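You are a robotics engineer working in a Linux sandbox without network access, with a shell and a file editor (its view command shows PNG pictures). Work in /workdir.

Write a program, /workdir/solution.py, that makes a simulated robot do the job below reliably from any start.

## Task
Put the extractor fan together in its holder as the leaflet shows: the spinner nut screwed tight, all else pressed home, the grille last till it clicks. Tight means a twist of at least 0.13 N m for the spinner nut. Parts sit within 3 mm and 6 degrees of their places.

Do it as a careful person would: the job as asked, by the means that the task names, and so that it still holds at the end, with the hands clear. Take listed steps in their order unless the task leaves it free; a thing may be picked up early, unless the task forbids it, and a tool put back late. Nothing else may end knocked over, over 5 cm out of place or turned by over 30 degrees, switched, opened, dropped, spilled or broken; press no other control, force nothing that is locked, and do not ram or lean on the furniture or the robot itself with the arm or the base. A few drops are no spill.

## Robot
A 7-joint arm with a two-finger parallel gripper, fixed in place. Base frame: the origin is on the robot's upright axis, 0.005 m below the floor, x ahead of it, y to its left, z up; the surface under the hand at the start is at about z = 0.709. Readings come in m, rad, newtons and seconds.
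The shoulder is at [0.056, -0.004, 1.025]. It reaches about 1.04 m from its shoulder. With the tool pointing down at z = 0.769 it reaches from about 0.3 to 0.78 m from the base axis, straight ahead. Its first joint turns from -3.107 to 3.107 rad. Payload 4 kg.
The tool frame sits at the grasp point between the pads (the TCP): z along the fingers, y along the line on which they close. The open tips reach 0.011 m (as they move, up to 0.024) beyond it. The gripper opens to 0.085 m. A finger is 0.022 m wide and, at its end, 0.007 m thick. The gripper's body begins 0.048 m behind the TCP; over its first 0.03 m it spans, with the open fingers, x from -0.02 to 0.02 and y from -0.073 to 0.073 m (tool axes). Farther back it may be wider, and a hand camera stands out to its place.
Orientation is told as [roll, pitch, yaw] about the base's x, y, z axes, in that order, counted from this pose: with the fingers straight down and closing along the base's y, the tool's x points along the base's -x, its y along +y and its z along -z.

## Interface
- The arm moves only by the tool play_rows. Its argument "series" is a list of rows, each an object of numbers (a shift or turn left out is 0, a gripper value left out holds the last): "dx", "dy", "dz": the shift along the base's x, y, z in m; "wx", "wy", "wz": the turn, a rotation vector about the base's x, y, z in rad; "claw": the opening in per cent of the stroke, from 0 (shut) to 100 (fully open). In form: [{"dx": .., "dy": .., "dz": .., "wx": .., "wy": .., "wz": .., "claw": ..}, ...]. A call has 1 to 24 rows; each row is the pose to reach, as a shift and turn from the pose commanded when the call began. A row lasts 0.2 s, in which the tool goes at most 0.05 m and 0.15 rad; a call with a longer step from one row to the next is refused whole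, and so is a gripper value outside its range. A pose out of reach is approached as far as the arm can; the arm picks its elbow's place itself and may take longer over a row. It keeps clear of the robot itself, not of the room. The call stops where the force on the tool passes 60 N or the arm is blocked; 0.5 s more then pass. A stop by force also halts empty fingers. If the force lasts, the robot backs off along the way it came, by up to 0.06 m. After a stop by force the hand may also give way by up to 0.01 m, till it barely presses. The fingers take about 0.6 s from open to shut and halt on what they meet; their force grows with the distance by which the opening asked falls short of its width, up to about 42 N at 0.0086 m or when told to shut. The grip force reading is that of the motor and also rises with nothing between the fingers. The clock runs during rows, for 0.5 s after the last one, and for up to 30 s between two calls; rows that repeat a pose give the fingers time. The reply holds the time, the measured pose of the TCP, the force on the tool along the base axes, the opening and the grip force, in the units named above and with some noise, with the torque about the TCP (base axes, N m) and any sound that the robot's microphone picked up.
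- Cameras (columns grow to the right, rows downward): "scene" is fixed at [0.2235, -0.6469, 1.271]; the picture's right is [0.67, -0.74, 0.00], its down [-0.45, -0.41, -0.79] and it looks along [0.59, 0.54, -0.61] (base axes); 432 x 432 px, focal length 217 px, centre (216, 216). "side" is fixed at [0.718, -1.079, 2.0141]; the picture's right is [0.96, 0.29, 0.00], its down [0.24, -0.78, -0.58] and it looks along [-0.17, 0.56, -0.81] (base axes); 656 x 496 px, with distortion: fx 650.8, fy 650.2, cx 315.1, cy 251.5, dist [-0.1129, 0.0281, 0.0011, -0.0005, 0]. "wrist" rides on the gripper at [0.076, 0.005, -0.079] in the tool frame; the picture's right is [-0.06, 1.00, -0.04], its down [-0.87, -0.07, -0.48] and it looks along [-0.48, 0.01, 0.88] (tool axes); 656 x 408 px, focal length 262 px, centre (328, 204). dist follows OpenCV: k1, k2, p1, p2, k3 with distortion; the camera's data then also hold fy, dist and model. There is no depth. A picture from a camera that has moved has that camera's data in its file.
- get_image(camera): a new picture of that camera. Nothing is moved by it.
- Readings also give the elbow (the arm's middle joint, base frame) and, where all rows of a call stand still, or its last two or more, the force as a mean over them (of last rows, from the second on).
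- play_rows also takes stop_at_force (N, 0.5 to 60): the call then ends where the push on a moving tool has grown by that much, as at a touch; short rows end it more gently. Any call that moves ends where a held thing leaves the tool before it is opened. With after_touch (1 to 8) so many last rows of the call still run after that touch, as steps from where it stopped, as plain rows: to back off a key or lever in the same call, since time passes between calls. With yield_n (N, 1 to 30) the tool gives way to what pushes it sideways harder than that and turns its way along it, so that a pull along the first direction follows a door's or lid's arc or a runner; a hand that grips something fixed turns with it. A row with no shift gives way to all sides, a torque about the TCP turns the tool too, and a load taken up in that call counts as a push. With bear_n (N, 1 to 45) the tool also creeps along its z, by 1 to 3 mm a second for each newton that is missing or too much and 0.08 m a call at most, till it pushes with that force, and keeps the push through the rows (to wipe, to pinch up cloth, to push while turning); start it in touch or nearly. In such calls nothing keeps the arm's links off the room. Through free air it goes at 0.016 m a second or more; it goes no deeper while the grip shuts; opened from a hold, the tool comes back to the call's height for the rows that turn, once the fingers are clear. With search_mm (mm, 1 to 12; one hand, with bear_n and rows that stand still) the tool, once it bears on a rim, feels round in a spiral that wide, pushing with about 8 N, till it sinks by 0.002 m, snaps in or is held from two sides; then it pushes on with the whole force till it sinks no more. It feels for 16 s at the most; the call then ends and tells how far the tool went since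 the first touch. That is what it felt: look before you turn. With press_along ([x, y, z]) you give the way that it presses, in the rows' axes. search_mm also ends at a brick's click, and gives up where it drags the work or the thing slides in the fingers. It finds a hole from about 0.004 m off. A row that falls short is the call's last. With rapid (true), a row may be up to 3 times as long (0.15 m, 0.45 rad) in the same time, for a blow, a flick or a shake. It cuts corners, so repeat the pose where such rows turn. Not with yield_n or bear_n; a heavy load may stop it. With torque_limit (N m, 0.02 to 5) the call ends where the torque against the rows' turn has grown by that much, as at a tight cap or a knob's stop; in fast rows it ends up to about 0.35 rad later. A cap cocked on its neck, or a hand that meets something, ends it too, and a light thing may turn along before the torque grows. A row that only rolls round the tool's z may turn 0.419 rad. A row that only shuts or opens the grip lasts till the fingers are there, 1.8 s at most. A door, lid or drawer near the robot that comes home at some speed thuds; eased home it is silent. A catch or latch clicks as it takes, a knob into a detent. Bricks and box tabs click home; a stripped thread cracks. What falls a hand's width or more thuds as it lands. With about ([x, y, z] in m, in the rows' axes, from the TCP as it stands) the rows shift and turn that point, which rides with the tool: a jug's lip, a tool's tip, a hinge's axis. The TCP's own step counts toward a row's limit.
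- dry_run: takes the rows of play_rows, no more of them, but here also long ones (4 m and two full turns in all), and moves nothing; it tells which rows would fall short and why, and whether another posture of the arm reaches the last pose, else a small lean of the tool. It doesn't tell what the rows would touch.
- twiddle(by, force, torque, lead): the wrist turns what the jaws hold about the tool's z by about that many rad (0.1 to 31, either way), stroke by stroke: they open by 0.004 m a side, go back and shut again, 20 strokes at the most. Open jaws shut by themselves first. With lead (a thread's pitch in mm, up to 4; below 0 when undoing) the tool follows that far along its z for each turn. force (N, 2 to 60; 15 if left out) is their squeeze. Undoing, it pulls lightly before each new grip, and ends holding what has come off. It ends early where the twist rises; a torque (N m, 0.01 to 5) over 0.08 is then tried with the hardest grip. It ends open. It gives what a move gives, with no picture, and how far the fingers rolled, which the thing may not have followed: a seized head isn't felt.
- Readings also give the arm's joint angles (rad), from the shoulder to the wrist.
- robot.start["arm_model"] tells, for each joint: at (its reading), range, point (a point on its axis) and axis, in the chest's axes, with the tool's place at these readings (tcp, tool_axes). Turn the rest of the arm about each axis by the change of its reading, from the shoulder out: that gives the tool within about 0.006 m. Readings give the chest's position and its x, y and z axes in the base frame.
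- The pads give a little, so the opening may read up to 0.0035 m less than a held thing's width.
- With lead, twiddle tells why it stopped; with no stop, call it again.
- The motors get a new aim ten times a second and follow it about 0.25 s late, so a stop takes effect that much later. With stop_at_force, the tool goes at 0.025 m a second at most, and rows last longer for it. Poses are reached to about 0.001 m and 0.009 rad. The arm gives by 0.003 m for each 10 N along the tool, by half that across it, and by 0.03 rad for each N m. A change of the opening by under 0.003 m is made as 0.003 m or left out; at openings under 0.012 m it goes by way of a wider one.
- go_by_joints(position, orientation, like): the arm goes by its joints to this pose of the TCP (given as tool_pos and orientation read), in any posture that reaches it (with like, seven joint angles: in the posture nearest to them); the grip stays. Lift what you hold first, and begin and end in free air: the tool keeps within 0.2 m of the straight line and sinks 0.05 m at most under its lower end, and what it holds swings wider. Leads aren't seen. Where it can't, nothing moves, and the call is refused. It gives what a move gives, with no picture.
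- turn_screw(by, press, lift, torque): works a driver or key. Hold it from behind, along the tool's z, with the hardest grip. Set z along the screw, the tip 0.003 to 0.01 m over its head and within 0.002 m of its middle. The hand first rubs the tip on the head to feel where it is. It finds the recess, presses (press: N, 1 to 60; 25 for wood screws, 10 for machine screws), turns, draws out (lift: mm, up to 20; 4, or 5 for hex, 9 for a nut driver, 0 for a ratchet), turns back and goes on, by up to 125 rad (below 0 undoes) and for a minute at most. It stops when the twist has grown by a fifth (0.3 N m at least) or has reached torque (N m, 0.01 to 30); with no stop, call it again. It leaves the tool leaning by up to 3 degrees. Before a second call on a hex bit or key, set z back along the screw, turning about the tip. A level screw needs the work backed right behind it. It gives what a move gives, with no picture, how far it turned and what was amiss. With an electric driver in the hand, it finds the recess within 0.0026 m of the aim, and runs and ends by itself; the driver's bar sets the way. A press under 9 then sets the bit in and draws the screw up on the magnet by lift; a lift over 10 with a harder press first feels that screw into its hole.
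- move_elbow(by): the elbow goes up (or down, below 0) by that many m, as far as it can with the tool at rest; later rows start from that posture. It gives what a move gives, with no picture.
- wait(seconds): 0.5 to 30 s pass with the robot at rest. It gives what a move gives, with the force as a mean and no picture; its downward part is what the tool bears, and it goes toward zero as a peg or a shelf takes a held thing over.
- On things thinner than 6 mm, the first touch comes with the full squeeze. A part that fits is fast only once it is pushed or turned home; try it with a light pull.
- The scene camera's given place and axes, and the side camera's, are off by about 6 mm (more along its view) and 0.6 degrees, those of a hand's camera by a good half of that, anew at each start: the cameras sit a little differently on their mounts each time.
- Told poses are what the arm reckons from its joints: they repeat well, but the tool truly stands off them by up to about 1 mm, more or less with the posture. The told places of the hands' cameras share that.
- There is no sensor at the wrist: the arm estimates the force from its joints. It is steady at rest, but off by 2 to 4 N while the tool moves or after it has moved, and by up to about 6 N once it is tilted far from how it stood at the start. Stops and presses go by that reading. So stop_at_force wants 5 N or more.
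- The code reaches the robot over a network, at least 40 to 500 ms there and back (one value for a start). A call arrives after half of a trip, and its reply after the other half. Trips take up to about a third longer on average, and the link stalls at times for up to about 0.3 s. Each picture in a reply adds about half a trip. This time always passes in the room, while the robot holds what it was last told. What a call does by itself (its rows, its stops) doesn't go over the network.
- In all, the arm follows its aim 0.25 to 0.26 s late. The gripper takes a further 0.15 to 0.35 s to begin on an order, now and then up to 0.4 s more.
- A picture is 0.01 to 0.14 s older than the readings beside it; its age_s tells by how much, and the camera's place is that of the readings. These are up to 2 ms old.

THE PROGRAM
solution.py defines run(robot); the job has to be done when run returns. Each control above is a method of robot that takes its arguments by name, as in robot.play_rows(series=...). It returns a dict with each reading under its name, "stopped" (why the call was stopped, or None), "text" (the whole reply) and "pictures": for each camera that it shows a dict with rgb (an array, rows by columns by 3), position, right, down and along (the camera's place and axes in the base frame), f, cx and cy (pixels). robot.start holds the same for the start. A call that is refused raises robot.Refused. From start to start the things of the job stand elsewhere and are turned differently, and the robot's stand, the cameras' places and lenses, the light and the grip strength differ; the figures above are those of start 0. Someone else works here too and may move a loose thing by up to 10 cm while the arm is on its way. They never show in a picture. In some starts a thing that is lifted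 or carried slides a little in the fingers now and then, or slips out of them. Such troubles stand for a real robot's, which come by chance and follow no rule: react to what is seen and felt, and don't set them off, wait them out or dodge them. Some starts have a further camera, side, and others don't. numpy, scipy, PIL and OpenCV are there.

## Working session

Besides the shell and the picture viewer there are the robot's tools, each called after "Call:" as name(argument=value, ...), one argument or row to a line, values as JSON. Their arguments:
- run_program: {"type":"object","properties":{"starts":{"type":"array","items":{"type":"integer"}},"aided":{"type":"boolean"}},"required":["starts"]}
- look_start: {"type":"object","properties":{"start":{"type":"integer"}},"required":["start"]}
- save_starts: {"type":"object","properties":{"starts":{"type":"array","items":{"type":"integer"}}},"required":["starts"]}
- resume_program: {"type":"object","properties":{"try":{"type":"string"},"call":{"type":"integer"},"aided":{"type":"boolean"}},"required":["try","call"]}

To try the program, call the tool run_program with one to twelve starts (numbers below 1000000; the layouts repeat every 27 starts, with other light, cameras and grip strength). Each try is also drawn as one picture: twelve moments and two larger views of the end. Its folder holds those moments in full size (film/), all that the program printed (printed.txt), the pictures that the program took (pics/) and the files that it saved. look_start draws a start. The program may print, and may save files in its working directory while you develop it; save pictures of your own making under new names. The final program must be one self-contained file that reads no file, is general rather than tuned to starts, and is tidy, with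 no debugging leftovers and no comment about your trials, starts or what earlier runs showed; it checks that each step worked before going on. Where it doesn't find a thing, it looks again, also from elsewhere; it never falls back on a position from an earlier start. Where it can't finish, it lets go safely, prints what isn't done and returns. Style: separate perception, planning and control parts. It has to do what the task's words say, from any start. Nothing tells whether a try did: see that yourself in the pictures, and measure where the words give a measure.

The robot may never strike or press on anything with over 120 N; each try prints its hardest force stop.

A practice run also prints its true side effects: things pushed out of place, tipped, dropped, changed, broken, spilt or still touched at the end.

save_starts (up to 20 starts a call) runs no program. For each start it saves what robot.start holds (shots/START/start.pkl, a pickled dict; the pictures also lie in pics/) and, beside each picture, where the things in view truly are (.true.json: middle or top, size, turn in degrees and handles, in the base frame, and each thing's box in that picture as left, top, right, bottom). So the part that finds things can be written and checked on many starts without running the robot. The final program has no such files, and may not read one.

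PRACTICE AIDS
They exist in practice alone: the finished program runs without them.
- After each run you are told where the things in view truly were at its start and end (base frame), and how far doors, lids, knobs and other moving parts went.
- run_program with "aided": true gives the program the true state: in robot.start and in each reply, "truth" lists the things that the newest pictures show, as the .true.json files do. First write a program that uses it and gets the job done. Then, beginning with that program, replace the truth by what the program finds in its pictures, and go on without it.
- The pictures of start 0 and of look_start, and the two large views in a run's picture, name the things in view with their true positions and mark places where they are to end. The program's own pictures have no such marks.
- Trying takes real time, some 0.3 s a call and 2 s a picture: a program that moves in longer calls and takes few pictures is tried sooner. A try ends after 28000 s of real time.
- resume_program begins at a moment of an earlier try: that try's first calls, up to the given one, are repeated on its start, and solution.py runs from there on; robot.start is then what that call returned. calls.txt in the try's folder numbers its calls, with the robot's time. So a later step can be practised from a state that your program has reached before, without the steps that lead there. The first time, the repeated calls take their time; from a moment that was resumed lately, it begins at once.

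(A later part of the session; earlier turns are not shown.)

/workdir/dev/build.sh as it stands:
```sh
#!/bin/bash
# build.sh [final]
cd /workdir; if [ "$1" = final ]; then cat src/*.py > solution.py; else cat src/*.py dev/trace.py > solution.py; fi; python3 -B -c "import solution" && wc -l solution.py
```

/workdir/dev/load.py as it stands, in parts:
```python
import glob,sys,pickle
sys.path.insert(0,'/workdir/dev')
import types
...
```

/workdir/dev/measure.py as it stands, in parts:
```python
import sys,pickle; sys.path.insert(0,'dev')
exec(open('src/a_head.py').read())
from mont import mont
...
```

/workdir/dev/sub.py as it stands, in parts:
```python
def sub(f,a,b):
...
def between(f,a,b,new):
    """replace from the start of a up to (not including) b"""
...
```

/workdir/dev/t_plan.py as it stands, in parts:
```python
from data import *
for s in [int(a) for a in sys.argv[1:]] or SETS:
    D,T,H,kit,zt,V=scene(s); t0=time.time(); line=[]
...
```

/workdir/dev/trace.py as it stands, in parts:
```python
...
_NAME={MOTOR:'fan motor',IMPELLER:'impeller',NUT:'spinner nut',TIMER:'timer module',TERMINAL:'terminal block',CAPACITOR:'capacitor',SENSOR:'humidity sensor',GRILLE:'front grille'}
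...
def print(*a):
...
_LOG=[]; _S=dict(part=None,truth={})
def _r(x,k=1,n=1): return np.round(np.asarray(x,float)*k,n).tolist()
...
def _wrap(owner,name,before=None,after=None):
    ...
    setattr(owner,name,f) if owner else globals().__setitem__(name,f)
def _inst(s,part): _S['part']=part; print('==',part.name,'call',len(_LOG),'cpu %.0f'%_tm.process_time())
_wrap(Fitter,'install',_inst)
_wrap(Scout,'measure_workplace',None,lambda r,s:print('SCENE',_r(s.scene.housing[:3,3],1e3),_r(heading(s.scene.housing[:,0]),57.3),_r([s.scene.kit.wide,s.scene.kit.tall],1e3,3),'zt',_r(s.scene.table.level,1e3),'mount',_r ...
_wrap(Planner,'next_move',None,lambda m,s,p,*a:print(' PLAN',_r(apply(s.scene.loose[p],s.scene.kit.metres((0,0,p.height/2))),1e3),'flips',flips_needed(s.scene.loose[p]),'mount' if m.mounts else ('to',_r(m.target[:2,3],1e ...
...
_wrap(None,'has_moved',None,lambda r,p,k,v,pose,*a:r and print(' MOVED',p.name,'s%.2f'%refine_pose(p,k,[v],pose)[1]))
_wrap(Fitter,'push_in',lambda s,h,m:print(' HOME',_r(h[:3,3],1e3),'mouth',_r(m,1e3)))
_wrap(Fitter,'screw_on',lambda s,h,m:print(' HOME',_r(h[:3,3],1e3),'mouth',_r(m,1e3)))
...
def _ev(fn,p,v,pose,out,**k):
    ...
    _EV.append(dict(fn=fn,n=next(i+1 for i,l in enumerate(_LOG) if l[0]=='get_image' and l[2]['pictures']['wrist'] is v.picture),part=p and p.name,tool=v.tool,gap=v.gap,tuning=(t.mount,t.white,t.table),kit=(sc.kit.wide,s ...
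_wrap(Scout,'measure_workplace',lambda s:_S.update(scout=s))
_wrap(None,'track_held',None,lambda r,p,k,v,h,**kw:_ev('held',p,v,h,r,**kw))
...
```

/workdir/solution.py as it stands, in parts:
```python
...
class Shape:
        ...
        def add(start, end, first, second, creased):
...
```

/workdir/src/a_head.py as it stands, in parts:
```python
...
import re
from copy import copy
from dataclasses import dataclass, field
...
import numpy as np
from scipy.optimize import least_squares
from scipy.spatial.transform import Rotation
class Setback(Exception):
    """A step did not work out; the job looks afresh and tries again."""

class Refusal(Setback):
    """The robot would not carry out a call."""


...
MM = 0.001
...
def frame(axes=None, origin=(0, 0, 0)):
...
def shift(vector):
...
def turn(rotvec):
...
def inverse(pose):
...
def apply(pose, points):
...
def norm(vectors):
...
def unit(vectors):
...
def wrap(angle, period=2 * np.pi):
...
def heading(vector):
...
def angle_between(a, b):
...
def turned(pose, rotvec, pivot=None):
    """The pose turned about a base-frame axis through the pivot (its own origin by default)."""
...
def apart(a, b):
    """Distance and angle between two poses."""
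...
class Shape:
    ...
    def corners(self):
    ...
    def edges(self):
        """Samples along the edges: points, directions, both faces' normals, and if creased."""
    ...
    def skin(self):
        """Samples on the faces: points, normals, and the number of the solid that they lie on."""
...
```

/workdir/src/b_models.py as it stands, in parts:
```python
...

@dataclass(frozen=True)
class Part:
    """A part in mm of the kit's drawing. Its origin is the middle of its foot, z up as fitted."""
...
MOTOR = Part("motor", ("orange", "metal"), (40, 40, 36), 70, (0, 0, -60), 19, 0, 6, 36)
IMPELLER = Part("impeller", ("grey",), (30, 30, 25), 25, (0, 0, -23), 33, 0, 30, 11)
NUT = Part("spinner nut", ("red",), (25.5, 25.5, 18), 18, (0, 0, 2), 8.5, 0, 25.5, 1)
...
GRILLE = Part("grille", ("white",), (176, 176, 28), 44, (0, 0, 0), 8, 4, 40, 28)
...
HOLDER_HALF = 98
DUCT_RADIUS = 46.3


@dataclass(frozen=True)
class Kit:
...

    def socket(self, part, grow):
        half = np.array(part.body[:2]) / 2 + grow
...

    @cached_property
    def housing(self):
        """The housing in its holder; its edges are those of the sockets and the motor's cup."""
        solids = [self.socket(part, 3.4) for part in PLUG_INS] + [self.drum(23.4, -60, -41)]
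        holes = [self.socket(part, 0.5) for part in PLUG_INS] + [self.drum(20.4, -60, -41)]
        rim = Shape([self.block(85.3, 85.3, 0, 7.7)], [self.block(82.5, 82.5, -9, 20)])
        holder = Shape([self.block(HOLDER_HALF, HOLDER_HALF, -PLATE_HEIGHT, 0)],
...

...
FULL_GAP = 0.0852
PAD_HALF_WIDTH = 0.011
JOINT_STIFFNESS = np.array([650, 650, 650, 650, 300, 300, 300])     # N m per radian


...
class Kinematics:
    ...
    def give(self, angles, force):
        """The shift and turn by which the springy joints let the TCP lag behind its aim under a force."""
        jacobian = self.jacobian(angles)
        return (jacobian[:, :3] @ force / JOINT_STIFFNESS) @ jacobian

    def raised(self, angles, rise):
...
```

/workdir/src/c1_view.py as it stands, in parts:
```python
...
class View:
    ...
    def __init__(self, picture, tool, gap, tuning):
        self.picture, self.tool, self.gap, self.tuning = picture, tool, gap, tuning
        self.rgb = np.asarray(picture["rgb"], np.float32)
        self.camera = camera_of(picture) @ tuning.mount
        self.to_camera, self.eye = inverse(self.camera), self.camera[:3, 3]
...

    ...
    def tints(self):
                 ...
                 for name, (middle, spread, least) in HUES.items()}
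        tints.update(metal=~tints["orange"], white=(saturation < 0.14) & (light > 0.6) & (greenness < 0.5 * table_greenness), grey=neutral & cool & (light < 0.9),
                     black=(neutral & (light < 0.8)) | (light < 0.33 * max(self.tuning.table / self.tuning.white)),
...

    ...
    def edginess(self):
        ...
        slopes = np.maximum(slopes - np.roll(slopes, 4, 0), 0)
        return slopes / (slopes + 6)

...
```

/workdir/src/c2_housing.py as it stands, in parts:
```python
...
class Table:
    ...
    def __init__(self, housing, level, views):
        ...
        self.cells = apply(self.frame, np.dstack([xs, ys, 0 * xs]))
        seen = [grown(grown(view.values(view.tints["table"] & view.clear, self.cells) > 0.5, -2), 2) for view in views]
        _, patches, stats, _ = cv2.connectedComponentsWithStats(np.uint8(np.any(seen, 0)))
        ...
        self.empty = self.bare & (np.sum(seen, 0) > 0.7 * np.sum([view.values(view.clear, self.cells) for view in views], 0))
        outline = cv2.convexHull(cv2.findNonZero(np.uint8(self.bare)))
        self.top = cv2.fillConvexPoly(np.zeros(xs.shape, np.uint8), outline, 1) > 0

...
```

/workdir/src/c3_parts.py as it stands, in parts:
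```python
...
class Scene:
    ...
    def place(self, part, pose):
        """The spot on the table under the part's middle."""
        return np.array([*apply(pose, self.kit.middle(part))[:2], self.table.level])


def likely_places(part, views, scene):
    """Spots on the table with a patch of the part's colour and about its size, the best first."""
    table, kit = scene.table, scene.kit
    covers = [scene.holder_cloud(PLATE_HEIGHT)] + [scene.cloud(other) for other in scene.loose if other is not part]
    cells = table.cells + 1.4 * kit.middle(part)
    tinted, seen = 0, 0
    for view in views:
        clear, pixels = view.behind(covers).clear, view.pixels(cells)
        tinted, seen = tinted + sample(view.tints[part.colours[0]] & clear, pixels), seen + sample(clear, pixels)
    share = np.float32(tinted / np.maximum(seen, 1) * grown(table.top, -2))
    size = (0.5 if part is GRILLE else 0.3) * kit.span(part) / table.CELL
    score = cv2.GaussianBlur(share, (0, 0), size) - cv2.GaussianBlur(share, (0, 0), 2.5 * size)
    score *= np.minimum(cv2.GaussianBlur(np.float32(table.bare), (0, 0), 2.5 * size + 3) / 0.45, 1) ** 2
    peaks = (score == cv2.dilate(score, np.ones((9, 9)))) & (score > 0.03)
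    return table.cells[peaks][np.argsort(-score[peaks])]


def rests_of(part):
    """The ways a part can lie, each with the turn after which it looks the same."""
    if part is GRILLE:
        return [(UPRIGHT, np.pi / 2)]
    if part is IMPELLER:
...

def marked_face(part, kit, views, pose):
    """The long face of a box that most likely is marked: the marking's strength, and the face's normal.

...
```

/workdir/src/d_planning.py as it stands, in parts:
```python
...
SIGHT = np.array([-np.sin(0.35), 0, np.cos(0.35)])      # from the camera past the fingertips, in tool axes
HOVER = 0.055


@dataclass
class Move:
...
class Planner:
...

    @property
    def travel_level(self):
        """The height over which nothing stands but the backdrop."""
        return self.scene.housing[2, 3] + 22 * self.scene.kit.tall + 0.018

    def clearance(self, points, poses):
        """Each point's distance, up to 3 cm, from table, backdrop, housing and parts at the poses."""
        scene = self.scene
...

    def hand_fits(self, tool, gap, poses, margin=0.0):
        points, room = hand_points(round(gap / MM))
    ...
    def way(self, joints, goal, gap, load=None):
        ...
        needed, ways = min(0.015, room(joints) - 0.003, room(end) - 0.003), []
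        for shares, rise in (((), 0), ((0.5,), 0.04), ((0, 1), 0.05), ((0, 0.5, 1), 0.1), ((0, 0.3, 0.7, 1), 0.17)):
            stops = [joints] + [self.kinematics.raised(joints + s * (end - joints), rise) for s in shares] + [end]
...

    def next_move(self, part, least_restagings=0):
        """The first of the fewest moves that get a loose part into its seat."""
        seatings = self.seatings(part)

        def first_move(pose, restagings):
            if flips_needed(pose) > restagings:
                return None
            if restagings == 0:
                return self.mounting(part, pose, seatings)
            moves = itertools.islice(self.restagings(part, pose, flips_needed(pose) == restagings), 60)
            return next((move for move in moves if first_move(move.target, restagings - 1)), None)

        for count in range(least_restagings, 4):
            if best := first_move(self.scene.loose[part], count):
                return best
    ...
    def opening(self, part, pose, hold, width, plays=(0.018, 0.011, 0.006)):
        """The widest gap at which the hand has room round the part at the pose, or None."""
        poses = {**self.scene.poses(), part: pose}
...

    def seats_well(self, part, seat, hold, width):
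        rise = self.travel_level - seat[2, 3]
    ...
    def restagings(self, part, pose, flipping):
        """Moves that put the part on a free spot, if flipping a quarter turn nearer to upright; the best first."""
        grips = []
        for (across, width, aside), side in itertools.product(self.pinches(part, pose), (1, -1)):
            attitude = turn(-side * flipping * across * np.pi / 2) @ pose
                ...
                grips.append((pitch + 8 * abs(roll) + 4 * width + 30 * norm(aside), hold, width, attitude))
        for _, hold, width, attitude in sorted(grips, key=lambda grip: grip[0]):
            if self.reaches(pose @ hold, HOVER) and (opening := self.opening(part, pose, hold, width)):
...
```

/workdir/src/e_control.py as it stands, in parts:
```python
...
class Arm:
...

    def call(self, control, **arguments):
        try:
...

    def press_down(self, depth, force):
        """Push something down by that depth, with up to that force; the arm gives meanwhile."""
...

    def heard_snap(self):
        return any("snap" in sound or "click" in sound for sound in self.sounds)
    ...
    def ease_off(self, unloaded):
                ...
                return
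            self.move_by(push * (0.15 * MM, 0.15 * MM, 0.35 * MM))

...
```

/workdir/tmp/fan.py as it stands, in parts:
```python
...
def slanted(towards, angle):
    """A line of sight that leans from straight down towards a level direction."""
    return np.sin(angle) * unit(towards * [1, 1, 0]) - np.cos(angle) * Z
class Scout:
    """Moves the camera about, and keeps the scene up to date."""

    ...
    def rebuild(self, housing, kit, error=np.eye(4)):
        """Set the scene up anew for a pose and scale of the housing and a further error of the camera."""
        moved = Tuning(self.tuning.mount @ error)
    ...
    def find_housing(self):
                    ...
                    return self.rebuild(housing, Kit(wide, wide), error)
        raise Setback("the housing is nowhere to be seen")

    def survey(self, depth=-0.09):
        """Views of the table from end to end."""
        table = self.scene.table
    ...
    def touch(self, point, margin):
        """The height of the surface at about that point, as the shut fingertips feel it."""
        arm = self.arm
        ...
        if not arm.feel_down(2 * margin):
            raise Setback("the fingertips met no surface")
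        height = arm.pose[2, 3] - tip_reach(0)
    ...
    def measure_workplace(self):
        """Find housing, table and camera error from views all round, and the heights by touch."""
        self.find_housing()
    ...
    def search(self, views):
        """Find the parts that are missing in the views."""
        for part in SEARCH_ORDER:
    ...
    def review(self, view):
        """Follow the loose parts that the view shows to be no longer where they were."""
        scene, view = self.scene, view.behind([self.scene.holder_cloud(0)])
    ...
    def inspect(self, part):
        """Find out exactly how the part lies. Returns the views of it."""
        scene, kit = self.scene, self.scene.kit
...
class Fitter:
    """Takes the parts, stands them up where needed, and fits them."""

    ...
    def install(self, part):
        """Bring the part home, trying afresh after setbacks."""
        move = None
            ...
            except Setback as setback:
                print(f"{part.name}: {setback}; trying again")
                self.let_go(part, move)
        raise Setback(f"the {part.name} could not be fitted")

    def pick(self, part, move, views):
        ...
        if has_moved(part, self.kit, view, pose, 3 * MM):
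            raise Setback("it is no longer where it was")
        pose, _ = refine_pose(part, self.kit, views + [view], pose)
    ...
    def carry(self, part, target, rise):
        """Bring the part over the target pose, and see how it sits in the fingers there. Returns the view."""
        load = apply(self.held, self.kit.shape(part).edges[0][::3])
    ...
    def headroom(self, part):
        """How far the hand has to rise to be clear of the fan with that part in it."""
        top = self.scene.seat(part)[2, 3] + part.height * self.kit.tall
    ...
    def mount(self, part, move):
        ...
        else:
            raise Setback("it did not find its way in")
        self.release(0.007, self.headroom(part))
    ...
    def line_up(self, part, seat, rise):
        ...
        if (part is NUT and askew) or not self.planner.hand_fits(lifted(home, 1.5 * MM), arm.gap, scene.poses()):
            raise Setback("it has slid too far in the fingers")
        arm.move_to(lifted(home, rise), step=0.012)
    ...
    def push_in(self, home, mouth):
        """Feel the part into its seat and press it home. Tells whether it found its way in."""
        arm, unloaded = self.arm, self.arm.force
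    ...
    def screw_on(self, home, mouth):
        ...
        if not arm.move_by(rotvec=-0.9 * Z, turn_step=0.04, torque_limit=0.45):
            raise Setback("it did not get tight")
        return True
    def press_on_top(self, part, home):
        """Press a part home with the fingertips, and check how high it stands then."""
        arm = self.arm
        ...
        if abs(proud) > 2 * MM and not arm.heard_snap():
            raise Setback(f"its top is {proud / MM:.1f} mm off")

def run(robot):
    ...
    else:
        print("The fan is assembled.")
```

```bash
cd /workdir && cat > tmp/e1.py <<'EOF'
import sys; sys.path.insert(0,'/workdir/dev')
from sub import *
# ---- models
f='src/b_models.py'
sub(f,'JOINT_STIFFNESS = np.array([650, 650, 650, 650, 300, 300, 300])     # N m per radian\n',
'''PAD_GIVE = 0.4 * MM
JOINT_STIFFNESS = np.array([850, 850, 850, 850, 350, 350, 350])     # N m per radian
TOOL_GIVE = np.array([0.15, 0.15, 0.3]) * MM                        # per newton, pointing down
''')
sub(f,'''"""The shift and turn by which the springy joints let the TCP lag behind its aim under a force."""
        jacobian = self.jacobian(angles)
        return (jacobian[:, :3] @ force / JOINT_STIFFNESS) @ jacobian
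''','''"""The shift and turn by which the springy arm lets a force push the TCP off its aim."""
        jacobian = self.jacobian(angles)
        bent = (jacobian[:, :3] @ force / JOINT_STIFFNESS) @ jacobian
        return bent[:3] + TOOL_GIVE * force, bent[3:]
''')
sub(f,'''    def socket(self, part, grow):''','''    def socket(self, part, grow):''')
sub(f,'''@dataclass(frozen=True)
class Kit:''','''def levelled(part, pose):
    """The pose, turned the least to an attitude in which the part can rest."""
    up = pose[2, :3]
    ups = [Z] if part in (MOTOR, GRILLE) else [Z, -Z]
    if part not in (IMPELLER, GRILLE):
        ups += [X, -X, Y, -Y] if part.symmetry else [turn(Z * heading(up))[:3, 0]]
    nearest = pose[:3, :3] @ max(ups, key=up.dot)
    return turned(pose, unit(np.cross(nearest, Z)) * angle_between(nearest, Z))


@dataclass(frozen=True)
class Kit:''')
# ---- view
f='src/c1_view.py'
sub(f,'''        self.rgb = np.asarray(picture["rgb"], np.float32)
''','')
sub(f,'''    @cached_property
    def smooth(self):''','''    @cached_property
    def rgb(self):
        return np.asarray(self.picture["rgb"], np.float32)

    @cached_property
    def smooth(self):''')
between(f,'''        tints.update(metal=''','''    @cached_property
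    def edginess''','''        slits = cv2.morphologyEx(light, cv2.MORPH_BLACKHAT, np.ones((7, 7))) > 0.2
        tints.update(metal=~tints["orange"],
                     white=(saturation < 0.14) & (light > 0.6) & (greenness < 0.5 * table_greenness),
                     grey=neutral & cool & (light < 0.9),
                     black=(neutral & (light < 0.8)) | (light < 0.33 * max(self.tuning.table / self.tuning.white)),
                     green=(greenness > table_greenness + 0.07) & (np.abs(hue - 130) < 35),
                     table=(norm(chroma - table) < 0.11) & ~neutral & (light > 0.15),
                     slotted=grown(grown(slits, 4), -8))
        return {**tints, "marked": ~tints["table"]}

''')
sub(f,'return slopes / (slopes + 6)','return np.float16(slopes / (slopes + 6))')
f='src/c2_housing.py'
between(f,'''        seen = [grown(grown(view.values(view.tints["table"]''','''        outline = cv2''','''        seen = in_sight = 0
        for view in views:
            seen = seen + grown(grown(view.values(view.tints["table"] & view.clear, self.cells) > 0.5, -2), 2)
            in_sight = in_sight + view.values(view.clear, self.cells)
        _, patches, stats, _ = cv2.connectedComponentsWithStats(np.uint8(seen > 0))
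        self.bare = patches == 1 + stats[1:, cv2.CC_STAT_AREA].argmax()
        self.empty = self.bare & (seen > 0.7 * in_sight)
''')
# ---- parts
f='src/c3_parts.py'
sub(f,'''        return np.array([*apply(pose, self.kit.middle(part))[:2], self.table.level])
''','''        return np.array([*apply(pose, self.kit.middle(part))[:2], self.table.level])

    def on_table(self, part, pose):
        distance, angle = apart(pose, self.kit.resting(part, levelled(part, pose), self.place(part, pose)))
        return distance < MM and angle < 0.03

    def in_mouth(self, part, pose):
        """Whether the part stands in its seat or right on its mouth."""
        pose, middle = inverse(self.seat(part)) @ pose, self.kit.middle(part)
        *aside, proud = apply(pose, middle) - middle
        twist = wrap(heading(pose[:, 0]), 2 * np.pi / part.symmetry) if part.symmetry else 0
        straight = abs(twist) < 0.1 and angle_between(pose[:3, 2], Z) < 0.2
        return straight and norm(aside) < 3 * MM and proud < part.entry * self.kit.tall + 3 * MM

    def distance(self, points, poses):
        """Each point's distance, up to 3 cm, from table, housing and parts at the poses."""
        room = np.minimum(points[..., 2] - self.table.level, 0.03)
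        for shape, pose in [(self.kit.housing, self.housing)] + [(self.kit.shape(part), poses[part]) for part in poses]:
            local = (points - pose[:3, 3]) @ pose[:3, :3]
            near = ((local > shape.corners.min(0) - 0.03) & (local < shape.corners.max(0) + 0.03)).all(-1)
            if near.any():
                room[near] = np.minimum(room[near], shape.distance(local[near]))
        return room
''')
sub(f,'''def marked_face(part, kit, views, pose):''','''def likely_perches(part, views, scene, place):
    """Points in the air round a place that have the part's colour from all sides, the best first."""
    across = np.arange(-0.14, 0.14, Table.CELL)
    points = place + np.stack(np.meshgrid(across, across, np.arange(0, 0.16, Table.CELL)), -1)
    colour = "slotted" if part is GRILLE else part.colours[0]
    tinted = sum(view.values(view.tints[colour] & view.clear, points) for view in views)
    share = (tinted / np.maximum(sum(view.values(view.clear, points) for view in views), 3)) ** 3
    room = scene.distance(points, scene.poses())
    size = (0.15 if part is GRILLE else 0.3) * scene.kit.span(part) / Table.CELL
    score = gaussian_filter(share * (room > 2 * MM), (size, size, min(size, 2)))
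    peaks = (score == maximum_filter(score, 7)) & (score > 0.03)
    return points[peaks][np.argsort(-score[peaks])]


def find_askew(part, kit, views, point):
    """The best fitting pose, in any attitude, of the part with its middle near a point, and its likeness."""
    chance, middle = np.random.default_rng(0), kit.middle(part)
    grid = np.array(list(itertools.product(range(-2, 3), repeat=3)))
    anchor = 2 * middle if part is GRILLE else middle

    def placed(pose, offsets):
        scores = likeness(part, kit, views, pose, offsets)
        return shift(offsets[scores.argmax()]) @ pose, scores.max()

    def refined(pose):
        def moved(guess):
            return pose @ shift(anchor) @ nudge(guess) @ shift(-anchor)

        guess, _ = fit_edges(views, kit.shape(part), lambda guess, view: view.to_camera @ moved(guess),
                             [2 * MM] * 3 + [0.1] * 3, (3, 2, 1.5))
        return placed(moved(guess), np.zeros((1, 3)))

    attitudes = Rotation.from_quat(chance.normal(size=(3000, 4))).as_matrix()
    poses = [frame(axes, point - axes @ anchor) for axes in attitudes if part is not GRILLE or axes[2, 2] > 0.7][:300]
    for step, count, wobble in ((2.5 * MM, 16, 0.3), (1.5 * MM, 10, 0.15), (MM, 4, 0)):
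        best = sorted((placed(pose, step * grid) for pose in poses), key=lambda fit: -fit[1])[:count]
        poses = [turned(pose, chance.normal(0, spread, 3), apply(pose, anchor))
                 for pose, _ in best for spread in np.linspace(0, wobble, 8)]
    return max(best + [refined(pose) for pose, _ in best], key=lambda fit: fit[1])


def search_fallen(part, views, scene, place):
    """The pose of a part that may lie on or against something near a place, or None."""
    best = search_part(part, views, scene)
    best_score = FAIR_LIKENESS if best is None else 1.2 * likeness(part, scene.kit, views, best)[0]
    for point in likely_perches(part, views, scene, place)[:4]:
        if best_score > 0.48:
            break
        pose, score = find_askew(part, scene.kit, views, point)
        room = scene.distance(apply(pose, scene.kit.shape(part).skin[0]), scene.poses()).min()
        if score > best_score and -3 * MM < room < 6 * MM:
            best, best_score = pose, score
    if best is not None and part.symmetry == 2 and best[2, 2] < -0.5:
        return best @ shift(2 * scene.kit.middle(part)) @ ON_HEAD
    return best


def marked_face(part, kit, views, pose):''')
sub('src/a_head.py','from scipy.optimize','from scipy.ndimage import gaussian_filter, maximum_filter\nfrom scipy.optimize')
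sub('src/a_head.py','''class Refusal(Setback):''','''class Impasse(Exception):
    """The job cannot go on."""


class Refusal(Setback):''')
# ---- planning
f='src/d_planning.py'
between(f,'''        """Each point's distance, up to 3 cm''','''    def hand_fits''','''        """Each point's distance, up to 3 cm, from the backdrop and the scene with the parts at the poses."""
        table = self.scene.table
        over_backdrop = points[:, 2] - table.level - table.values(self.backdrop, points)
        return np.minimum(over_backdrop, self.scene.distance(points, poses))

''')
sub(f,'''(((), 0), ((0.5,), 0.04), ((0, 1), 0.05), ((0, 0.5, 1), 0.1), ((0, 0.3, 0.7, 1), 0.17)):''','''DETOURS:''')
sub(f,'''HOVER = 0.055
''','''HOVER = 0.055
DETOURS = (((), 0), ((0.5,), 0.04), ((0,), 0.05), ((0, 1), 0.05),      # where on a way to rise, and how far
           ((0, 0.5, 1), 0.1), ((0, 0.3, 0.7, 1), 0.17))
''')
sub(f,'''    def next_move(self, part, least_restagings=0):
        """The first of the fewest moves that get a loose part into its seat."""
''','''    def poke(self, point, gap, yaws):
        """A tool pose with the fingertips pressing on the point, as upright as the arm's reach allows."""
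        for pitch, yaw in itertools.product((0, 0.15, -0.15, 0.3, -0.3, 0.45, -0.45, 0.6, -0.6), yaws):
            tool = shift(point) @ tool_axes(yaw, pitch) @ shift((np.sign(pitch) * PAD_HALF_WIDTH, 0, PAD_GIVE - tip_reach(gap)))
            if self.reaches(tool, HOVER) and self.hand_fits(lifted(tool, 5 * MM), gap, self.scene.poses()):
                return tool
        raise Setback("the fingertips cannot get there")

    def next_move(self, part):
        """The first of the fewest moves that get a loose part into its seat. One that lies askew goes by the table."""
''')
sub(f,'''        for count in range(least_restagings, 4):
            if best := first_move(self.scene.loose[part], count):''','''        pose = self.scene.loose[part]
        for count in (0, 1, 2, 3) if part is GRILLE or self.scene.on_table(part, pose) else (1, 2, 3, 0):
            if best := first_move(pose, count):''')
sub(f,'''            if flips_needed(pose) > restagings:
                return None
            if restagings == 0:
                return self.mounting(part, pose, seatings)
            moves = itertools.islice(self.restagings(part, pose, flips_needed(pose) == restagings), 60)''','''            flips = flips_needed(levelled(part, pose))
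            if flips > restagings:
                return None
            if restagings == 0:
                return self.mounting(part, pose, seatings)
            moves = itertools.islice(self.restagings(part, pose, flips == restagings), 60)''')
between(f,'''        """The widest gap at which''','''    def seats_well''','''        """The widest gap at which the hand can come down round the part at the pose, or None."""
        poses = {**self.scene.poses(), part: pose}
        for gap in (min(width + play, FULL_GAP) for play in plays):
            if all(self.hand_fits(lifted(pose @ hold, rise), gap, poses) for rise in (0, 0.008, 0.016)):
                return gap
        return None

''')
between(f,'''        grips = []
''','''        for _, hold, width, attitude in sorted''','''        grips, level = [], levelled(part, pose)
        backs = [0] if self.scene.on_table(part, pose) else (0, 3 * MM, 6 * MM)
        for (across, width, aside), side in itertools.product(self.pinches(part, level), (1, -1)):
            attitude = turn(-side * flipping * across * np.pi / 2) @ level
            on_end = part.symmetry == 2 and abs(attitude[2, 0]) > 0.5
            if flipping and (flips_needed(attitude) >= flips_needed(level) or on_end):
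                continue
            rolls = [0] if flipping or part in (IMPELLER, GRILLE) else (0, 0.13, -0.13, 0.26, -0.26)
            pitches = (0.48, 0.62, 0.95, 1.09) if flipping else (0, 0.2, 0.35, 0.5, 0.65, 0.8, 0.95, 1.1)
            for pitch, roll in itertools.product(pitches, rolls):
                axes = turn(roll * np.cross(across, Z)) @ tool_axes(heading(across) - np.pi / 2, side * pitch)
                hold = self.hold_for(part, level[:3, :3].T @ axes[:3, :3], width, aside, (level[2, :3], attitude[2, :3]))
                cost = pitch + 8 * abs(roll) + 4 * width + 30 * norm(aside)
                grips += [(cost + 100 * back, hold @ shift(-back * Z), width, attitude) for back in backs]
''')
# ---- control
f='src/e_control.py'
between(f,'''    def press_down(self''','''    def heard_snap''','''    def add_load(self, force):
        """Move the aim so that the force on the blocked tool grows by that much."""
        self.move_by(*self.kinematics.give(self.joints, -force), step=0.005)

    def press_down(self, force, unloaded):
        """Push straight down, harder and harder, up to that force or until something snaps."""
        for _ in range(14):
            lack = force * Z - (self.force - unloaded)
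            if lack[2] < 2.5 or self.heard_snap():
                return
            self.add_load(np.clip(lack * (0.7, 0.7, 1), -11, 11))

''')
sub(f,'''            self.move_by(push * (0.15 * MM, 0.15 * MM, 0.35 * MM))''','''            self.add_load(-0.7 * push)''')
sub(f,'''    def call(self, control''','''    @property
    def height(self):
        return self.pose[2, 3]

    def call(self, control''')
EOF
python3 tmp/e1.py
cat > src/f_job.py <<'EOF'
# ======================================================================================
# The job
# ======================================================================================

HOME_FORCE = 46


def slanted(towards, angle):
    """A line of sight that leans from straight down towards a level direction."""
    return np.sin(angle) * unit(towards * [1, 1, 0]) - np.cos(angle) * Z


class Scout:
    """Moves the camera about, and keeps the scene up to date."""

    def __init__(self, arm):
        self.arm, self.tuning = arm, Tuning()
        self.scene = self.planner = None
        self.overviews = []

    def look(self):
        return View(self.arm.picture(), self.arm.pose, self.arm.gap, self.tuning)

    def travel(self, target, load=None):
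        self.arm.swing(self.planner.way(self.arm.joints, target, self.arm.gap, load), target)

    def look_at(self, target, direction, distance, yaws=None):
        self.travel(self.planner.viewpoint(target, direction, distance, self.arm.joints, yaws))
        return self.look()

    def retuned(self, views):
        return [view.retuned(self.tuning) for view in views]

    def rebuild(self, housing, kit, error=np.eye(4)):
        """Set the scene up anew for a pose and scale of the housing and a further error of the camera."""
        self.tuning = Tuning(self.tuning.mount @ error)
        self.tuning = learn_colours(self.retuned(self.overviews), housing, kit)
        self.overviews = self.retuned(self.overviews)
        table = Table(housing, housing[2, 3] - PLATE_HEIGHT * kit.tall, map(copy, self.overviews))
        self.scene = Scene(kit, housing, table)
        self.planner = Planner(self.arm.kinematics, self.scene, self.arm.camera[:3, 3])

    def overlook(self, azimuth, radius, height):
        """Look down from there, or from as far out as the arm easily gets."""
        kinematics = self.arm.kinematics
        column = shift([*kinematics.shoulder[:2], height]) @ turn(Z * azimuth)
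        for out in np.arange(radius, 0.3, -0.02):
            pose = column @ shift(out * X) @ tool_axes(np.pi, 0.4)
            if (posture := kinematics.posture(pose)) is not None:
                with suppress(Refusal):
                    self.arm.swing(kinematics.route(self.arm.joints, posture), pose)
                break
        return self.look()

    def find_housing(self, height):
        """Sweep round at that height until the housing shows, then place it from two sides."""
        level = height - 0.28
        sweeps = (-0.3, -1.0, 0.4, 1.1), (1.5, 0.75, 0.05, -0.65, -1.5)
        for azimuths, radius in itertools.product(sweeps, (0.47, 0.37, 0.55)):
            for azimuth in azimuths:
                view = self.overlook(azimuth, radius, height)
                if (pixels := spot_housing(view, level)) is None:
                    continue
                offset = view.on_level(pixels, level).mean(0) - self.arm.kinematics.shoulder
                out = np.clip(norm(offset[:2]) - 0.09, 0.35, 0.55)
                self.overviews = [view] + [self.overlook(heading(offset) + aside / out, out, height) for aside in (-0.085, 0.085)]
                if found := triangulate_housing(self.overviews, level):
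                    housing, wide, error = found
                    return self.rebuild(housing, Kit(wide, wide), error)
        raise Setback("the housing is nowhere to be seen")

    def survey(self, depth=-0.09):
        """Views of the table from end to end."""
        table = self.scene.table
        return [self.look_at(apply(table.frame, (x, depth, 0)), -Z, 0.38) for x in (-0.44, -0.22, 0, 0.22, 0.44)]

    def touch(self, point, margin):
        """The height of the surface at about that point, as the shut fingertips feel it."""
        arm = self.arm
        pose = self.planner.poke(point, 0, arm.kinematics.azimuth(point) + np.pi + np.array([0, 0.7, -0.7, 1.5, -1.5]))
        above = lifted(pose, self.planner.travel_level - point[2])
        self.travel(above)
        arm.move_to(lifted(pose, margin))
        met = arm.feel_down(2 * margin)
        height = point[2] + arm.height - pose[2, 3]
        arm.move_to(above)
        if not met:
            raise Setback("the fingertips met no surface")
        return height

    def measure_workplace(self, height):
        """Find housing, table and camera error from views all round, and the heights by touch."""
        self.find_housing(height)
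        self.overviews += self.survey()
        self.rebuild(self.scene.housing, self.scene.kit)
        middle, close = self.scene.housing[:3, 3], self.overviews[:3]
        for spin, pitch, distance in ((-2.2, 0, 0.19), (-1.1, 0.5, 0.14), (0, 0, 0.15), (1.1, -0.1, 0.19), (2.2, 0.4, 0.14)):
            yaw = self.arm.kinematics.azimuth(middle) + np.pi + spin
            close.append(self.look_at(middle, tool_axes(yaw, pitch)[:3, :3] @ SIGHT, distance, [yaw]))
        if not (found := triangulate_housing(self.retuned(close), middle[2])):
            raise Setback("the housing is not where it seemed to be")
        housing, wide, error = found
        self.rebuild(housing, Kit(wide, wide), error)

        def fit(level_spread, tall_spread):
            self.rebuild(*calibrate(self.retuned(close), self.scene.housing, self.scene.kit, level_spread, tall_spread))

        fit(5 * MM, 0.1)
        housing, kit = self.scene.housing, self.scene.kit
        self.arm.set_gap(0)
        plate = self.touch(apply(housing, kit.metres((50, -55, 0))), 0.008)
        table = self.touch(self.planner.barest_spot(), 0.025)
        self.rebuild(lifted(housing, plate - housing[2, 3]), Kit(kit.wide, (plate - table) / PLATE_HEIGHT))
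        fit(0.001 * MM, 0.00001)
        self.search(self.retuned(self.overviews[3:]))
        self.planner.map_backdrop()

    def explore(self):
        """Get to know the workplace, from another height after a setback."""
        for height in self.arm.height + np.array([0.02, 0.07, 0.0]):
            try:
                return self.measure_workplace(height)
            except Setback as setback:
                print(f"workplace: {setback}")
                self.arm.set_gap(FULL_GAP)
                self.arm.move_by(max(0.0, height - self.arm.height) * Z)
                self.tuning = Tuning()
        raise Impasse("the housing could not be made out")

    def search(self, views):
        """Find the parts that are missing in the views."""
        for part in SEARCH_ORDER:
            if part not in self.scene.poses() and (pose := search_part(part, views, self.scene)) is not None:
                self.scene.loose[part] = pose

    def review(self, view):
        """Follow the loose parts that the view shows to be no longer where they were."""
        scene, view = self.scene, view.behind([self.scene.holder_cloud(0)])
        for part, pose in scene.loose.items():
            if has_moved(part, scene.kit, view, pose, 8 * MM):
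                found = search_part(part, [view], scene, scene.place(part, pose))
                scene.loose[part] = pose if found is None else found

    def guesses(self, part):
        """Poses at which to look for a part: where it was, then by turns on the table and on the larger things."""
        scene = self.scene
        for depth, perch in ((None, None), (-0.14, scene.housing), (0, scene.loose.get(GRILLE)), (-0.2, scene.housing)):
            if depth is not None:
                self.search(self.survey(depth))
            if part in scene.loose:
                yield scene.loose.pop(part)
            if perch is not None:
                yield lifted(perch, 0.01)

    def inspect(self, part):
        """Find out exactly how the part lies. Returns the views of it."""
        scene = self.scene
        self.arm.set_gap(FULL_GAP)
        for pose in self.guesses(part):
            if not scene.on_table(part, pose):
                pose, views = self.look_all_round(part, scene.place(part, pose))
            if pose is not None and scene.on_table(part, pose):
                pose, views = self.look_on_table(part, scene.place(part, pose))
            if pose is not None:
                scene.loose[part] = pose
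                return views
        raise Impasse(f"the {part.name} is nowhere to be seen")

    def look_all_round(self, part, place):
        """The pose, or None, of a part that fell near a place, and the views of it."""
        scene = self.scene
        target = np.array([*place[:2], scene.housing[2, 3]])
        sides = [turn(Z * (heading(self.arm.pose[:, 0]) + k * np.pi / 2))[:3, 0] for k in range(4)]
        views = [self.look_at(target, slanted(side, 0.45), 0.17 + 1.2 * scene.kit.span(part)) for side in sides]
        return search_fallen(part, views, scene, place), views

    def look_on_table(self, part, place):
        """The pose, or None, of a part that lies on the table near a place, and the views of it."""
        scene, kit = self.scene, self.scene.kit
        view = self.look_at(place, -Z, 0.26)
        self.review(view)
        if (pose := search_part(part, [view], scene, place)) is None:
            return None, []
        scene.loose[part] = pose
        middle = apply(pose, kit.middle(part))
        sights = [slanted(scene.housing[:3, 3] - middle + 0.2 * (middle - self.arm.kinematics.shoulder), 0.5)]
        if part in MARKED:
            sights = [slanted(sign * pose[:3, k], 0.75) for k in (1, 2) for sign in (1, -1) if abs(pose[2, k]) < 0.5]
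        views = [view.behind([scene.holder_cloud(0)])]
        for sight in sights:
            views.append(self.look_at(middle, sight, max(0.2, 2.3 * kit.span(part))).behind([scene.holder_cloud(0)]))
            pose, _ = find_pose(part, kit, views, scene.place(part, pose))
            if part in MARKED and marked_face(part, kit, views, pose)[0] > 0.14:
                break
        if any(has_moved(part, kit, view, pose, 4 * MM) for view in views):
            scene.loose[part] = lifted(pose, 0.01)
            raise Setback("it moved while being looked at, or does not lie flat")
        return right_way_up(part, scene, views, pose) if part in MARKED else pose, views


class Fitter:
    """Takes the parts, stands them up where needed, and fits them."""

    def __init__(self, arm, scout):
        self.arm, self.scout, self.scene, self.planner = arm, scout, scout.scene, scout.planner
        self.kit = self.scene.kit
        self.held = None        # the pose of the part in the tool frame

    def install(self, part):
        """Bring the part home, trying afresh after setbacks."""
        move, pressed = None, False
        for _ in range(10):
            try:
                views = self.scout.inspect(part)
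                if self.scene.in_mouth(part, self.scene.loose[part]) and part is not NUT and not pressed:
                    pressed = True
                    return self.finish(part, snapped=False)
                move = self.planner.next_move(part)
                self.pick(part, move, views)
                if move.mounts:
                    self.mount(part, move)
                    return self.finish(part, self.arm.heard_snap())
                self.put_down(part, move.target)
            except Setback as setback:
                print(f"{part.name}: {setback}")
                self.let_go(part, move)
        raise Impasse(f"the {part.name} could not be fitted")

    def pick(self, part, move, views):
        arm, scene = self.arm, self.scene
        pose = scene.loose[part]
        arm.set_gap(move.opening)
        self.scout.travel(lifted(pose @ move.hold, HOVER))
        if scene.on_table(part, pose):
            view = self.scout.look().behind([scene.holder_cloud(0)])
            if has_moved(part, self.kit, view, pose, 3 * MM):
                raise Setback("it is no longer where it was")
            pose, _ = refine_pose(part, self.kit, views + [view], pose)
        arm.move_to(pose @ move.hold, step=0.005, stop_at_force=10)
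        arm.expect_at(pose @ move.hold, 3 * MM)
        arm.grip(move.width)
        del scene.loose[part]
        self.held = shift(apply(inverse(arm.pose), (pose @ move.hold)[:3, 3]) * [1, 0, 1]) @ inverse(move.hold)
        if move.mounts:
            self.held, _ = track_held(part, self.kit, self.scout.look(), self.held, on_table=True)
        if part is NUT and scene.in_mouth(part, pose):
            self.screw_off()
        arm.move_by(HOVER * Z, step=0.015)

    def carry(self, part, target, rise):
        """Bring the part over the target pose, and see how it sits in the fingers there. Returns the view."""
        load = apply(self.held, self.kit.shape(part).edges[0][::3])
        self.scout.travel(lifted(target @ inverse(self.held), rise), load)
        view = self.scout.look()
        self.held, _ = track_held(part, self.kit, view, self.held)
        return view

    def put_down(self, part, target):
        arm = self.arm
        self.carry(part, target, HOVER)
        arm.move_to(lifted(target @ inverse(self.held), 0.03), step=0.015)
        if not arm.feel_down(0.022, force=8, step=0.005):
            arm.feel_down(0.0085)
        self.scene.loose[part] = target
        self.release(0.014, HOVER)

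    def release(self, play, rise):
        self.held = None
        self.arm.set_gap(self.arm.gap + play)
        self.arm.move_by(rise * Z, step=0.02)

    def let_go(self, part, move):
        """Get the hand empty and clear after a setback, and note where to look for the part."""
        arm = self.arm
        if arm.held_gap:
            try:
                arm.move_by(self.headroom(part) * Z, step=0.015)
                for target in self.planner.set_downs(part, move.target, inverse(self.held), move.width, arm.pose):
                    return self.put_down(part, target)
            except Setback as setback:
                print(f"{part.name}: {setback}")
        if arm.held_gap:
            arm.held_gap = None
            arm.feel_down(arm.height - self.scene.table.level, force=8, step=0.005)
        if self.held is not None:
            self.scene.loose[part] = arm.pose @ self.held
        self.release(0.007, self.headroom(part))

    def headroom(self, part):
        """How far the hand has to rise to be clear of the fan with that part in it."""
        top = self.scene.seat(part)[2, 3] + part.height * self.kit.tall
        return max(0.0, max(self.planner.travel_level, top + 0.01) + 0.03 - self.arm.height)

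    def mount(self, part, move):
        arm, scene = self.arm, self.scene
        seat = inverse(scene.housing) @ move.target
        for _ in range(3):
            home = self.line_up(part, seat)
            arm.sounds.clear()
            if self.screw_on(home) if part is NUT else self.push_in(part, home):
                break
            arm.move_by(0.015 * Z, step=0.005)
        else:
            raise Setback("it did not find its way in")
        scene.loose[part] = scene.seat(part)
        self.release(0.007, self.headroom(part))

    def line_up(self, part, seat):
        """Hold the part just over the mouth of its seat. Returns the tool's pose for when it is home."""
        arm, scene, planner = self.arm, self.scene, self.planner
        target = scene.housing @ seat
        view = self.carry(part, target, planner.travel_level - target[2, 3])
        if part is not GRILLE:
            scene.housing = track_housing(scene, view, [apply(arm.pose @ self.held, self.kit.shape(part).corners)])
        home = scene.housing @ seat @ inverse(self.held)
        askew = norm(self.held[:2, 3]) > 1.5 * MM or angle_between(self.held[:3, 2], -Z) > 0.05
        in_reach = arm.kinematics.slack(home) > -4 * MM
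        if (part is NUT and askew) or not (in_reach and planner.hand_fits(lifted(home, 1.5 * MM), arm.gap, scene.poses())):
            raise Setback("it has slid too far in the fingers")
        above = lifted(home, part.entry * self.kit.tall + 4 * MM)
        arm.move_to(above, step=0.012)
        arm.settle_at(above)
        arm.expect_at(above)
        return home

    def push_in(self, part, home):
        """Feel the part into its seat and press it home. Tells whether it found its way in."""
        arm, unloaded = self.arm, self.arm.force
        mouth = home[2, 3] + part.entry * self.kit.tall
        inside = home[2, 3] + 3.5 * MM if part is GRILLE else mouth - 2 * MM    # the grille can rock on a rim

        def goes_in(trial_force):
            """A tight seat yields a little to the trial force, a rim does not."""
            arm.press_down(7, unloaded)
            first = arm.height
            arm.press_down(trial_force, unloaded)
            if arm.height < max(first - 0.5 * MM, inside):
                arm.press_down(HOME_FORCE, unloaded)
            arm.ease_off(unloaded)
            return arm.heard_snap() or arm.height < inside

        arm.feel_down(arm.height - home[2, 3] + MM, force=7)
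        if (part is not GRILLE or arm.height < inside) and goes_in(21):
            return True
        arm.feel_round(12, 4)
        arm.ease_off(unloaded)
        return arm.heard_snap() or (norm((arm.pose - home)[:2, 3]) < 6 * MM and goes_in(30))

    def screw_on(self, home):
        """Spin the nut down its thread, and tighten it with a last firm stroke."""
        arm = self.arm
        arm.feel_down(arm.height - home[2, 3] + MM)
        arm.held_gap = None
        for _ in range(6):
            arm.call("twiddle", by=25, force=20, torque=0.2, lead=THREAD_PITCH)
            if arm.stopped:
                break
        if abs(arm.height - home[2, 3]) > 6 * MM:
            raise Setback("it did not run down its thread")
        arm.move_to(shift(home[:3, 3]) @ tool_axes(heading(-arm.pose[:, 0])))
        arm.grip(NUT.hold_width * self.kit.wide)
        arm.held_gap = None
        if not arm.move_by(rotvec=-0.9 * Z, turn_step=0.04, torque_limit=0.45):
            raise Setback("it did not get tight")
        return True

    def screw_off(self):
        """Undo a nut that sits on its thread, and hold it."""
        arm = self.arm
        arm.held_gap, width = None, NUT.hold_width * self.kit.wide
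        for _ in range(5):
            arm.call("twiddle", by=-25, force=30, torque=0.8, lead=-THREAD_PITCH)
            if arm.gap < width + MM:
                return arm.grip(width)
        raise Setback("it does not come off its thread")

    def finish(self, part, snapped):
        """Make sure that a part in its seat is home, and note it as fitted."""
        self.scene.loose[part] = self.scene.seat(part)
        if not snapped:
            self.press_on_top(part)
        del self.scene.loose[part]
        self.scene.fitted.append(part)

    def press_on_top(self, part):
        """Press a part home with the fingertips, and check how high it stands then."""
        arm = self.arm
        gap = 0.012 if part is IMPELLER else 0.0
        top = apply(self.scene.seat(part), self.kit.metres((0, 0, part.height)))
        pose = self.planner.poke(top, gap, (heading(-arm.pose[:, 0]), arm.kinematics.azimuth(top) + np.pi))
        rise = part.entry * self.kit.tall + 8 * MM
        arm.sounds.clear()
        arm.set_gap(gap)
        self.scout.travel(lifted(pose, max(rise, self.planner.travel_level - top[2])))
        arm.move_to(lifted(pose, rise), step=0.012)
        unloaded = arm.force
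        arm.feel_down(rise + 6 * MM)
        if part is not NUT:
            arm.press_down(HOME_FORCE, unloaded)
            arm.ease_off(unloaded)
        proud = arm.height - pose[2, 3]
        arm.move_by(self.headroom(part) * Z, step=0.02)
        if abs(proud) > 2 * MM and not arm.heard_snap():
            raise Setback(f"its top is {proud / MM:.1f} mm off")


def run(robot):
    arm = Arm(robot)
    scout = Scout(arm)
    try:
        scout.explore()
        fitter = Fitter(arm, scout)
        for part in LEAFLET_ORDER:
            fitter.install(part)
        arm.move_by(0.05 * Z)
    except (Impasse, Setback) as reason:
        fitted = scout.scene.fitted if scout.scene else []
        missing = ", ".join(part.name for part in LEAFLET_ORDER if part not in fitted)
        print(f"Stopped, as {reason}. Not fitted: {missing}")
    else:
        print("The fan is assembled.")
EOF
cat > tmp/e2.py <<'EOF'
import sys; sys.path.insert(0,'/workdir/dev')
from sub import *
sub('src/a_head.py','from copy import','from contextlib import suppress\nfrom copy import')
sub('src/b_models.py','DUCT_RADIUS = 46.3\n','DUCT_RADIUS = 46.3\nTHREAD_PITCH = 1.25\n')
f='dev/trace.py'
between(f,"_wrap(Fitter,'push_in'","_EV=[]",'''_wrap(Fitter,'push_in',lambda s,p,h:print(' HOME',_r(h[:3,3],1e3),'mouth',_r(p.entry*s.kit.tall,1e3)))
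_wrap(Fitter,'screw_on',lambda s,h:print(' HOME',_r(h[:3,3],1e3)))
_wrap(Fitter,'press_on_top',lambda s,p:print(' PRESS',p.name,'tcp expected',_r(s.scene.seat(p)[2,3]+p.height*s.kit.tall+tip_reach(0)-PAD_GIVE,1e3)))
''')
sub(f,"None,lambda r,s:print('SCENE'","None,lambda r,s,h:print('SCENE'")
sub(f,"_wrap(Scout,'measure_workplace',lambda s:_S.update(scout=s))",'''_wrap(Scout,'explore',lambda s:_S.update(scout=s))
def _n(v): return next(i+1 for i,l in enumerate(_LOG) if l[0]=='get_image' and l[2]['pictures']['wrist'] is v.picture)
def _fallen(r,p,vs,sc,place):
    _ev('fallen',p,vs[0],place,r,views=[(_n(v),v.tool,v.gap) for v in vs],table=dict(level=sc.table.level,frame=sc.table.frame,bare=sc.table.bare,empty=sc.table.empty,top=sc.table.top))
    t=[t for l in _LOG[_n(vs[0])-1:] if l[0]=='get_image' for t in l[2].get('truth',[]) if t['name']==_NAME[p]][-1:]
    c=None if r is None else apply(r,sc.kit.metres((0,0,p.height/2)))
    print('FALLEN',p.name,None if r is None else (_r(apply(inverse(sc.housing),c),1e3,0),_r(angle_between(r[:3,2],Z),57.3,0),'s%.2f'%likeness(p,sc.kit,vs,r)[0],'table' if sc.on_table(p,r) else 'mouth' if sc.in_mouth(p,r) else 'askew'),*[('true',_r(apply(inverse(sc.housing),x['centre']),1e3,0),x['tilt']) for x in t])
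_wrap(None,'search_fallen',None,_fallen)''')
sub(f,"'cpu %.0f'%_tm.process_time())\n    if type","'cpu %.0f'%_tm.process_time(),'mem',__import__('resource').getrusage(0).ru_maxrss//1000)\n    if type")
EOF
python3 tmp/e2.py; dev/build.sh; sed -i 's/^for s in \[int/for s in [int/' dev/t_plan.py; cat dev/load.py; export OMP_NUM_THREADS=1 OPENBLAS_NUM_THREADS=1; (python3 dev/t_plan.py $(seq 108 120) > tmp/p1.txt 2>&1 &  python3 dev/t_plan.py $(seq 121 131) 133 134 > tmp/p2.txt 2>&1; wait); cat tmp/p1.txt tmp/p2.txt
```

```text
1940 solution.py
import glob,sys,pickle
sys.path.insert(0,'/workdir/dev')
import types
_src=''.join(open(f).read() for f in sorted(glob.glob('/workdir/src/*.py')))
import os; _t=f'/workdir/tmp/fan{os.getpid()}.tmp'; open(_t,'w').write(_src); os.replace(_t,'/workdir/tmp/fan.py'); sys.path.insert(0,'/workdir/tmp'); sys.dont_write_bytecode=True
import fan
from fan import *
from mont import mont
np.set_printoptions(precision=4,suppress=True,linewidth=200)
108 13+0s SURVEY motor 30
109 24+1s SURVEY timer 7 SURVEY capac 3 tim:FM:P0FM ter:P0FM:FM
110 15+2s tim:P0FM:FM ter:P0F54M:FM hum:P0M gri:P11M
111 11+1s mot:P0FM ter:P0FM:P0FM
112 13+1s mot:P0FM tim:P0FM:P0F54M
113 14+1s tim:P0FM:FM ter:P11FM:P11FM
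114 19+2s imp:P20M tim:P21FM:P21FM ter:FM:P11FM cap:M9L
115 10+1s mot:P0FM tim:FM:P0FM
116 10+1s tim:P0FM:F36M ter:P0FM:FM cap:P20M
117 12+0s mot:P0FM
118 40+1s SURVEY grill 3 SURVEY termi 3 SURVEY humid 3 tim:P0FM:FM gri:P11M
119 14+0s SURVEY capac 10 ter:P11M cap:P29M
120 16+1s mot:P11F54M imp:P29M tim:FM:P0FM ter:FM:P0FM cap:M9L
121 10+1s tim:P0FM:P0FM
122 12+0s ter:P11M
123 12+1s spi:P11M tim:F54M:FM
124 10+1s tim:P0FM:FM ter:P0FM:P0FM
125 12+0s mot:F54M tim:P0FM:F54M
126 11+1s mot:P0FM ter:P29F54M:P29FM cap:M9L
127 8+1s mot:P11FM tim:P0FM:FM
128 7+0s 
129 12+1s ter:FM:P11F62M cap:P11M
130 15+1s SURVEY timer 4 mot:P0FM tim:P0FM:P0FM ter:P0FM:FM cap:P11M9L
131 11+1s spi:P11M tim:P0FM:FM ter:FM:P0FM hum:P0M
133 11+1s SURVEY motor 29 mot:P11FM spi:P11M tim:P0FM:F54M
134 12+1s mot:P11FM ter:P0FM:FM
```

```bash
cd /workdir && cat > dev/drop.py <<'EOF'

# ---- practice only: let go of parts over the housing, to exercise the recovery
_mount=Fitter.mount; _done=set(); _RNG=[]
def _mount2(s,part,move):
    if not _RNG: _RNG.append(np.random.default_rng(int(abs(s.scene.housing[1,3])*1e6)))
    g=_RNG[0]
    if part in _done or g.random()>{MOTOR:.35,IMPELLER:.5,GRILLE:1}.get(part,.65): _done.add(part); return _mount(s,part,move)
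    _done.add(part)
    src=(s.arm.pose@s.held)[:3,3]; d=unit((src-move.target[:3,3])*[1,1,0])*g.choice([0,g.uniform(0,.04),g.uniform(0,.14),g.uniform(0,.14)])
    t=shift(d)@turned(move.target,Z*g.normal()*norm(d)*4)
    if not s.planner.reaches(t@inverse(s.held),.1): t=move.target
    s.carry(part,t,s.planner.travel_level-t[2,3])
    print('DROP',part.name,_r(apply(inverse(s.scene.housing),t[:3,3]),1e3,0)[:2])
    s.arm.set_gap(s.arm.gap+.012)
    raise Setback('let go')
Fitter.mount=_mount2
_install=Fitter.install
def _install2(s,part):
    try: _install(s,part)
    except Impasse as e:
        print('IMPASSE',e)
        if part in (MOTOR,IMPELLER): raise
Fitter.install=_install2
_guesses=Scout.guesses
Scout.guesses=lambda s,p:itertools.islice(_guesses(s,p),2)
_lar=Scout.look_all_round; _cnt={}
def _lar2(s,p,place):
    _cnt[p]=_cnt.get(p,0)+1
    if _cnt[p]>2: raise Impasse('too many hunts')
    return _lar(s,p,place)
Scout.look_all_round=_lar2
EOF
dev/build.sh; cat dev/drop.py >> solution.py; python3 -B -c "import solution"
```

```text
1940 solution.py
```

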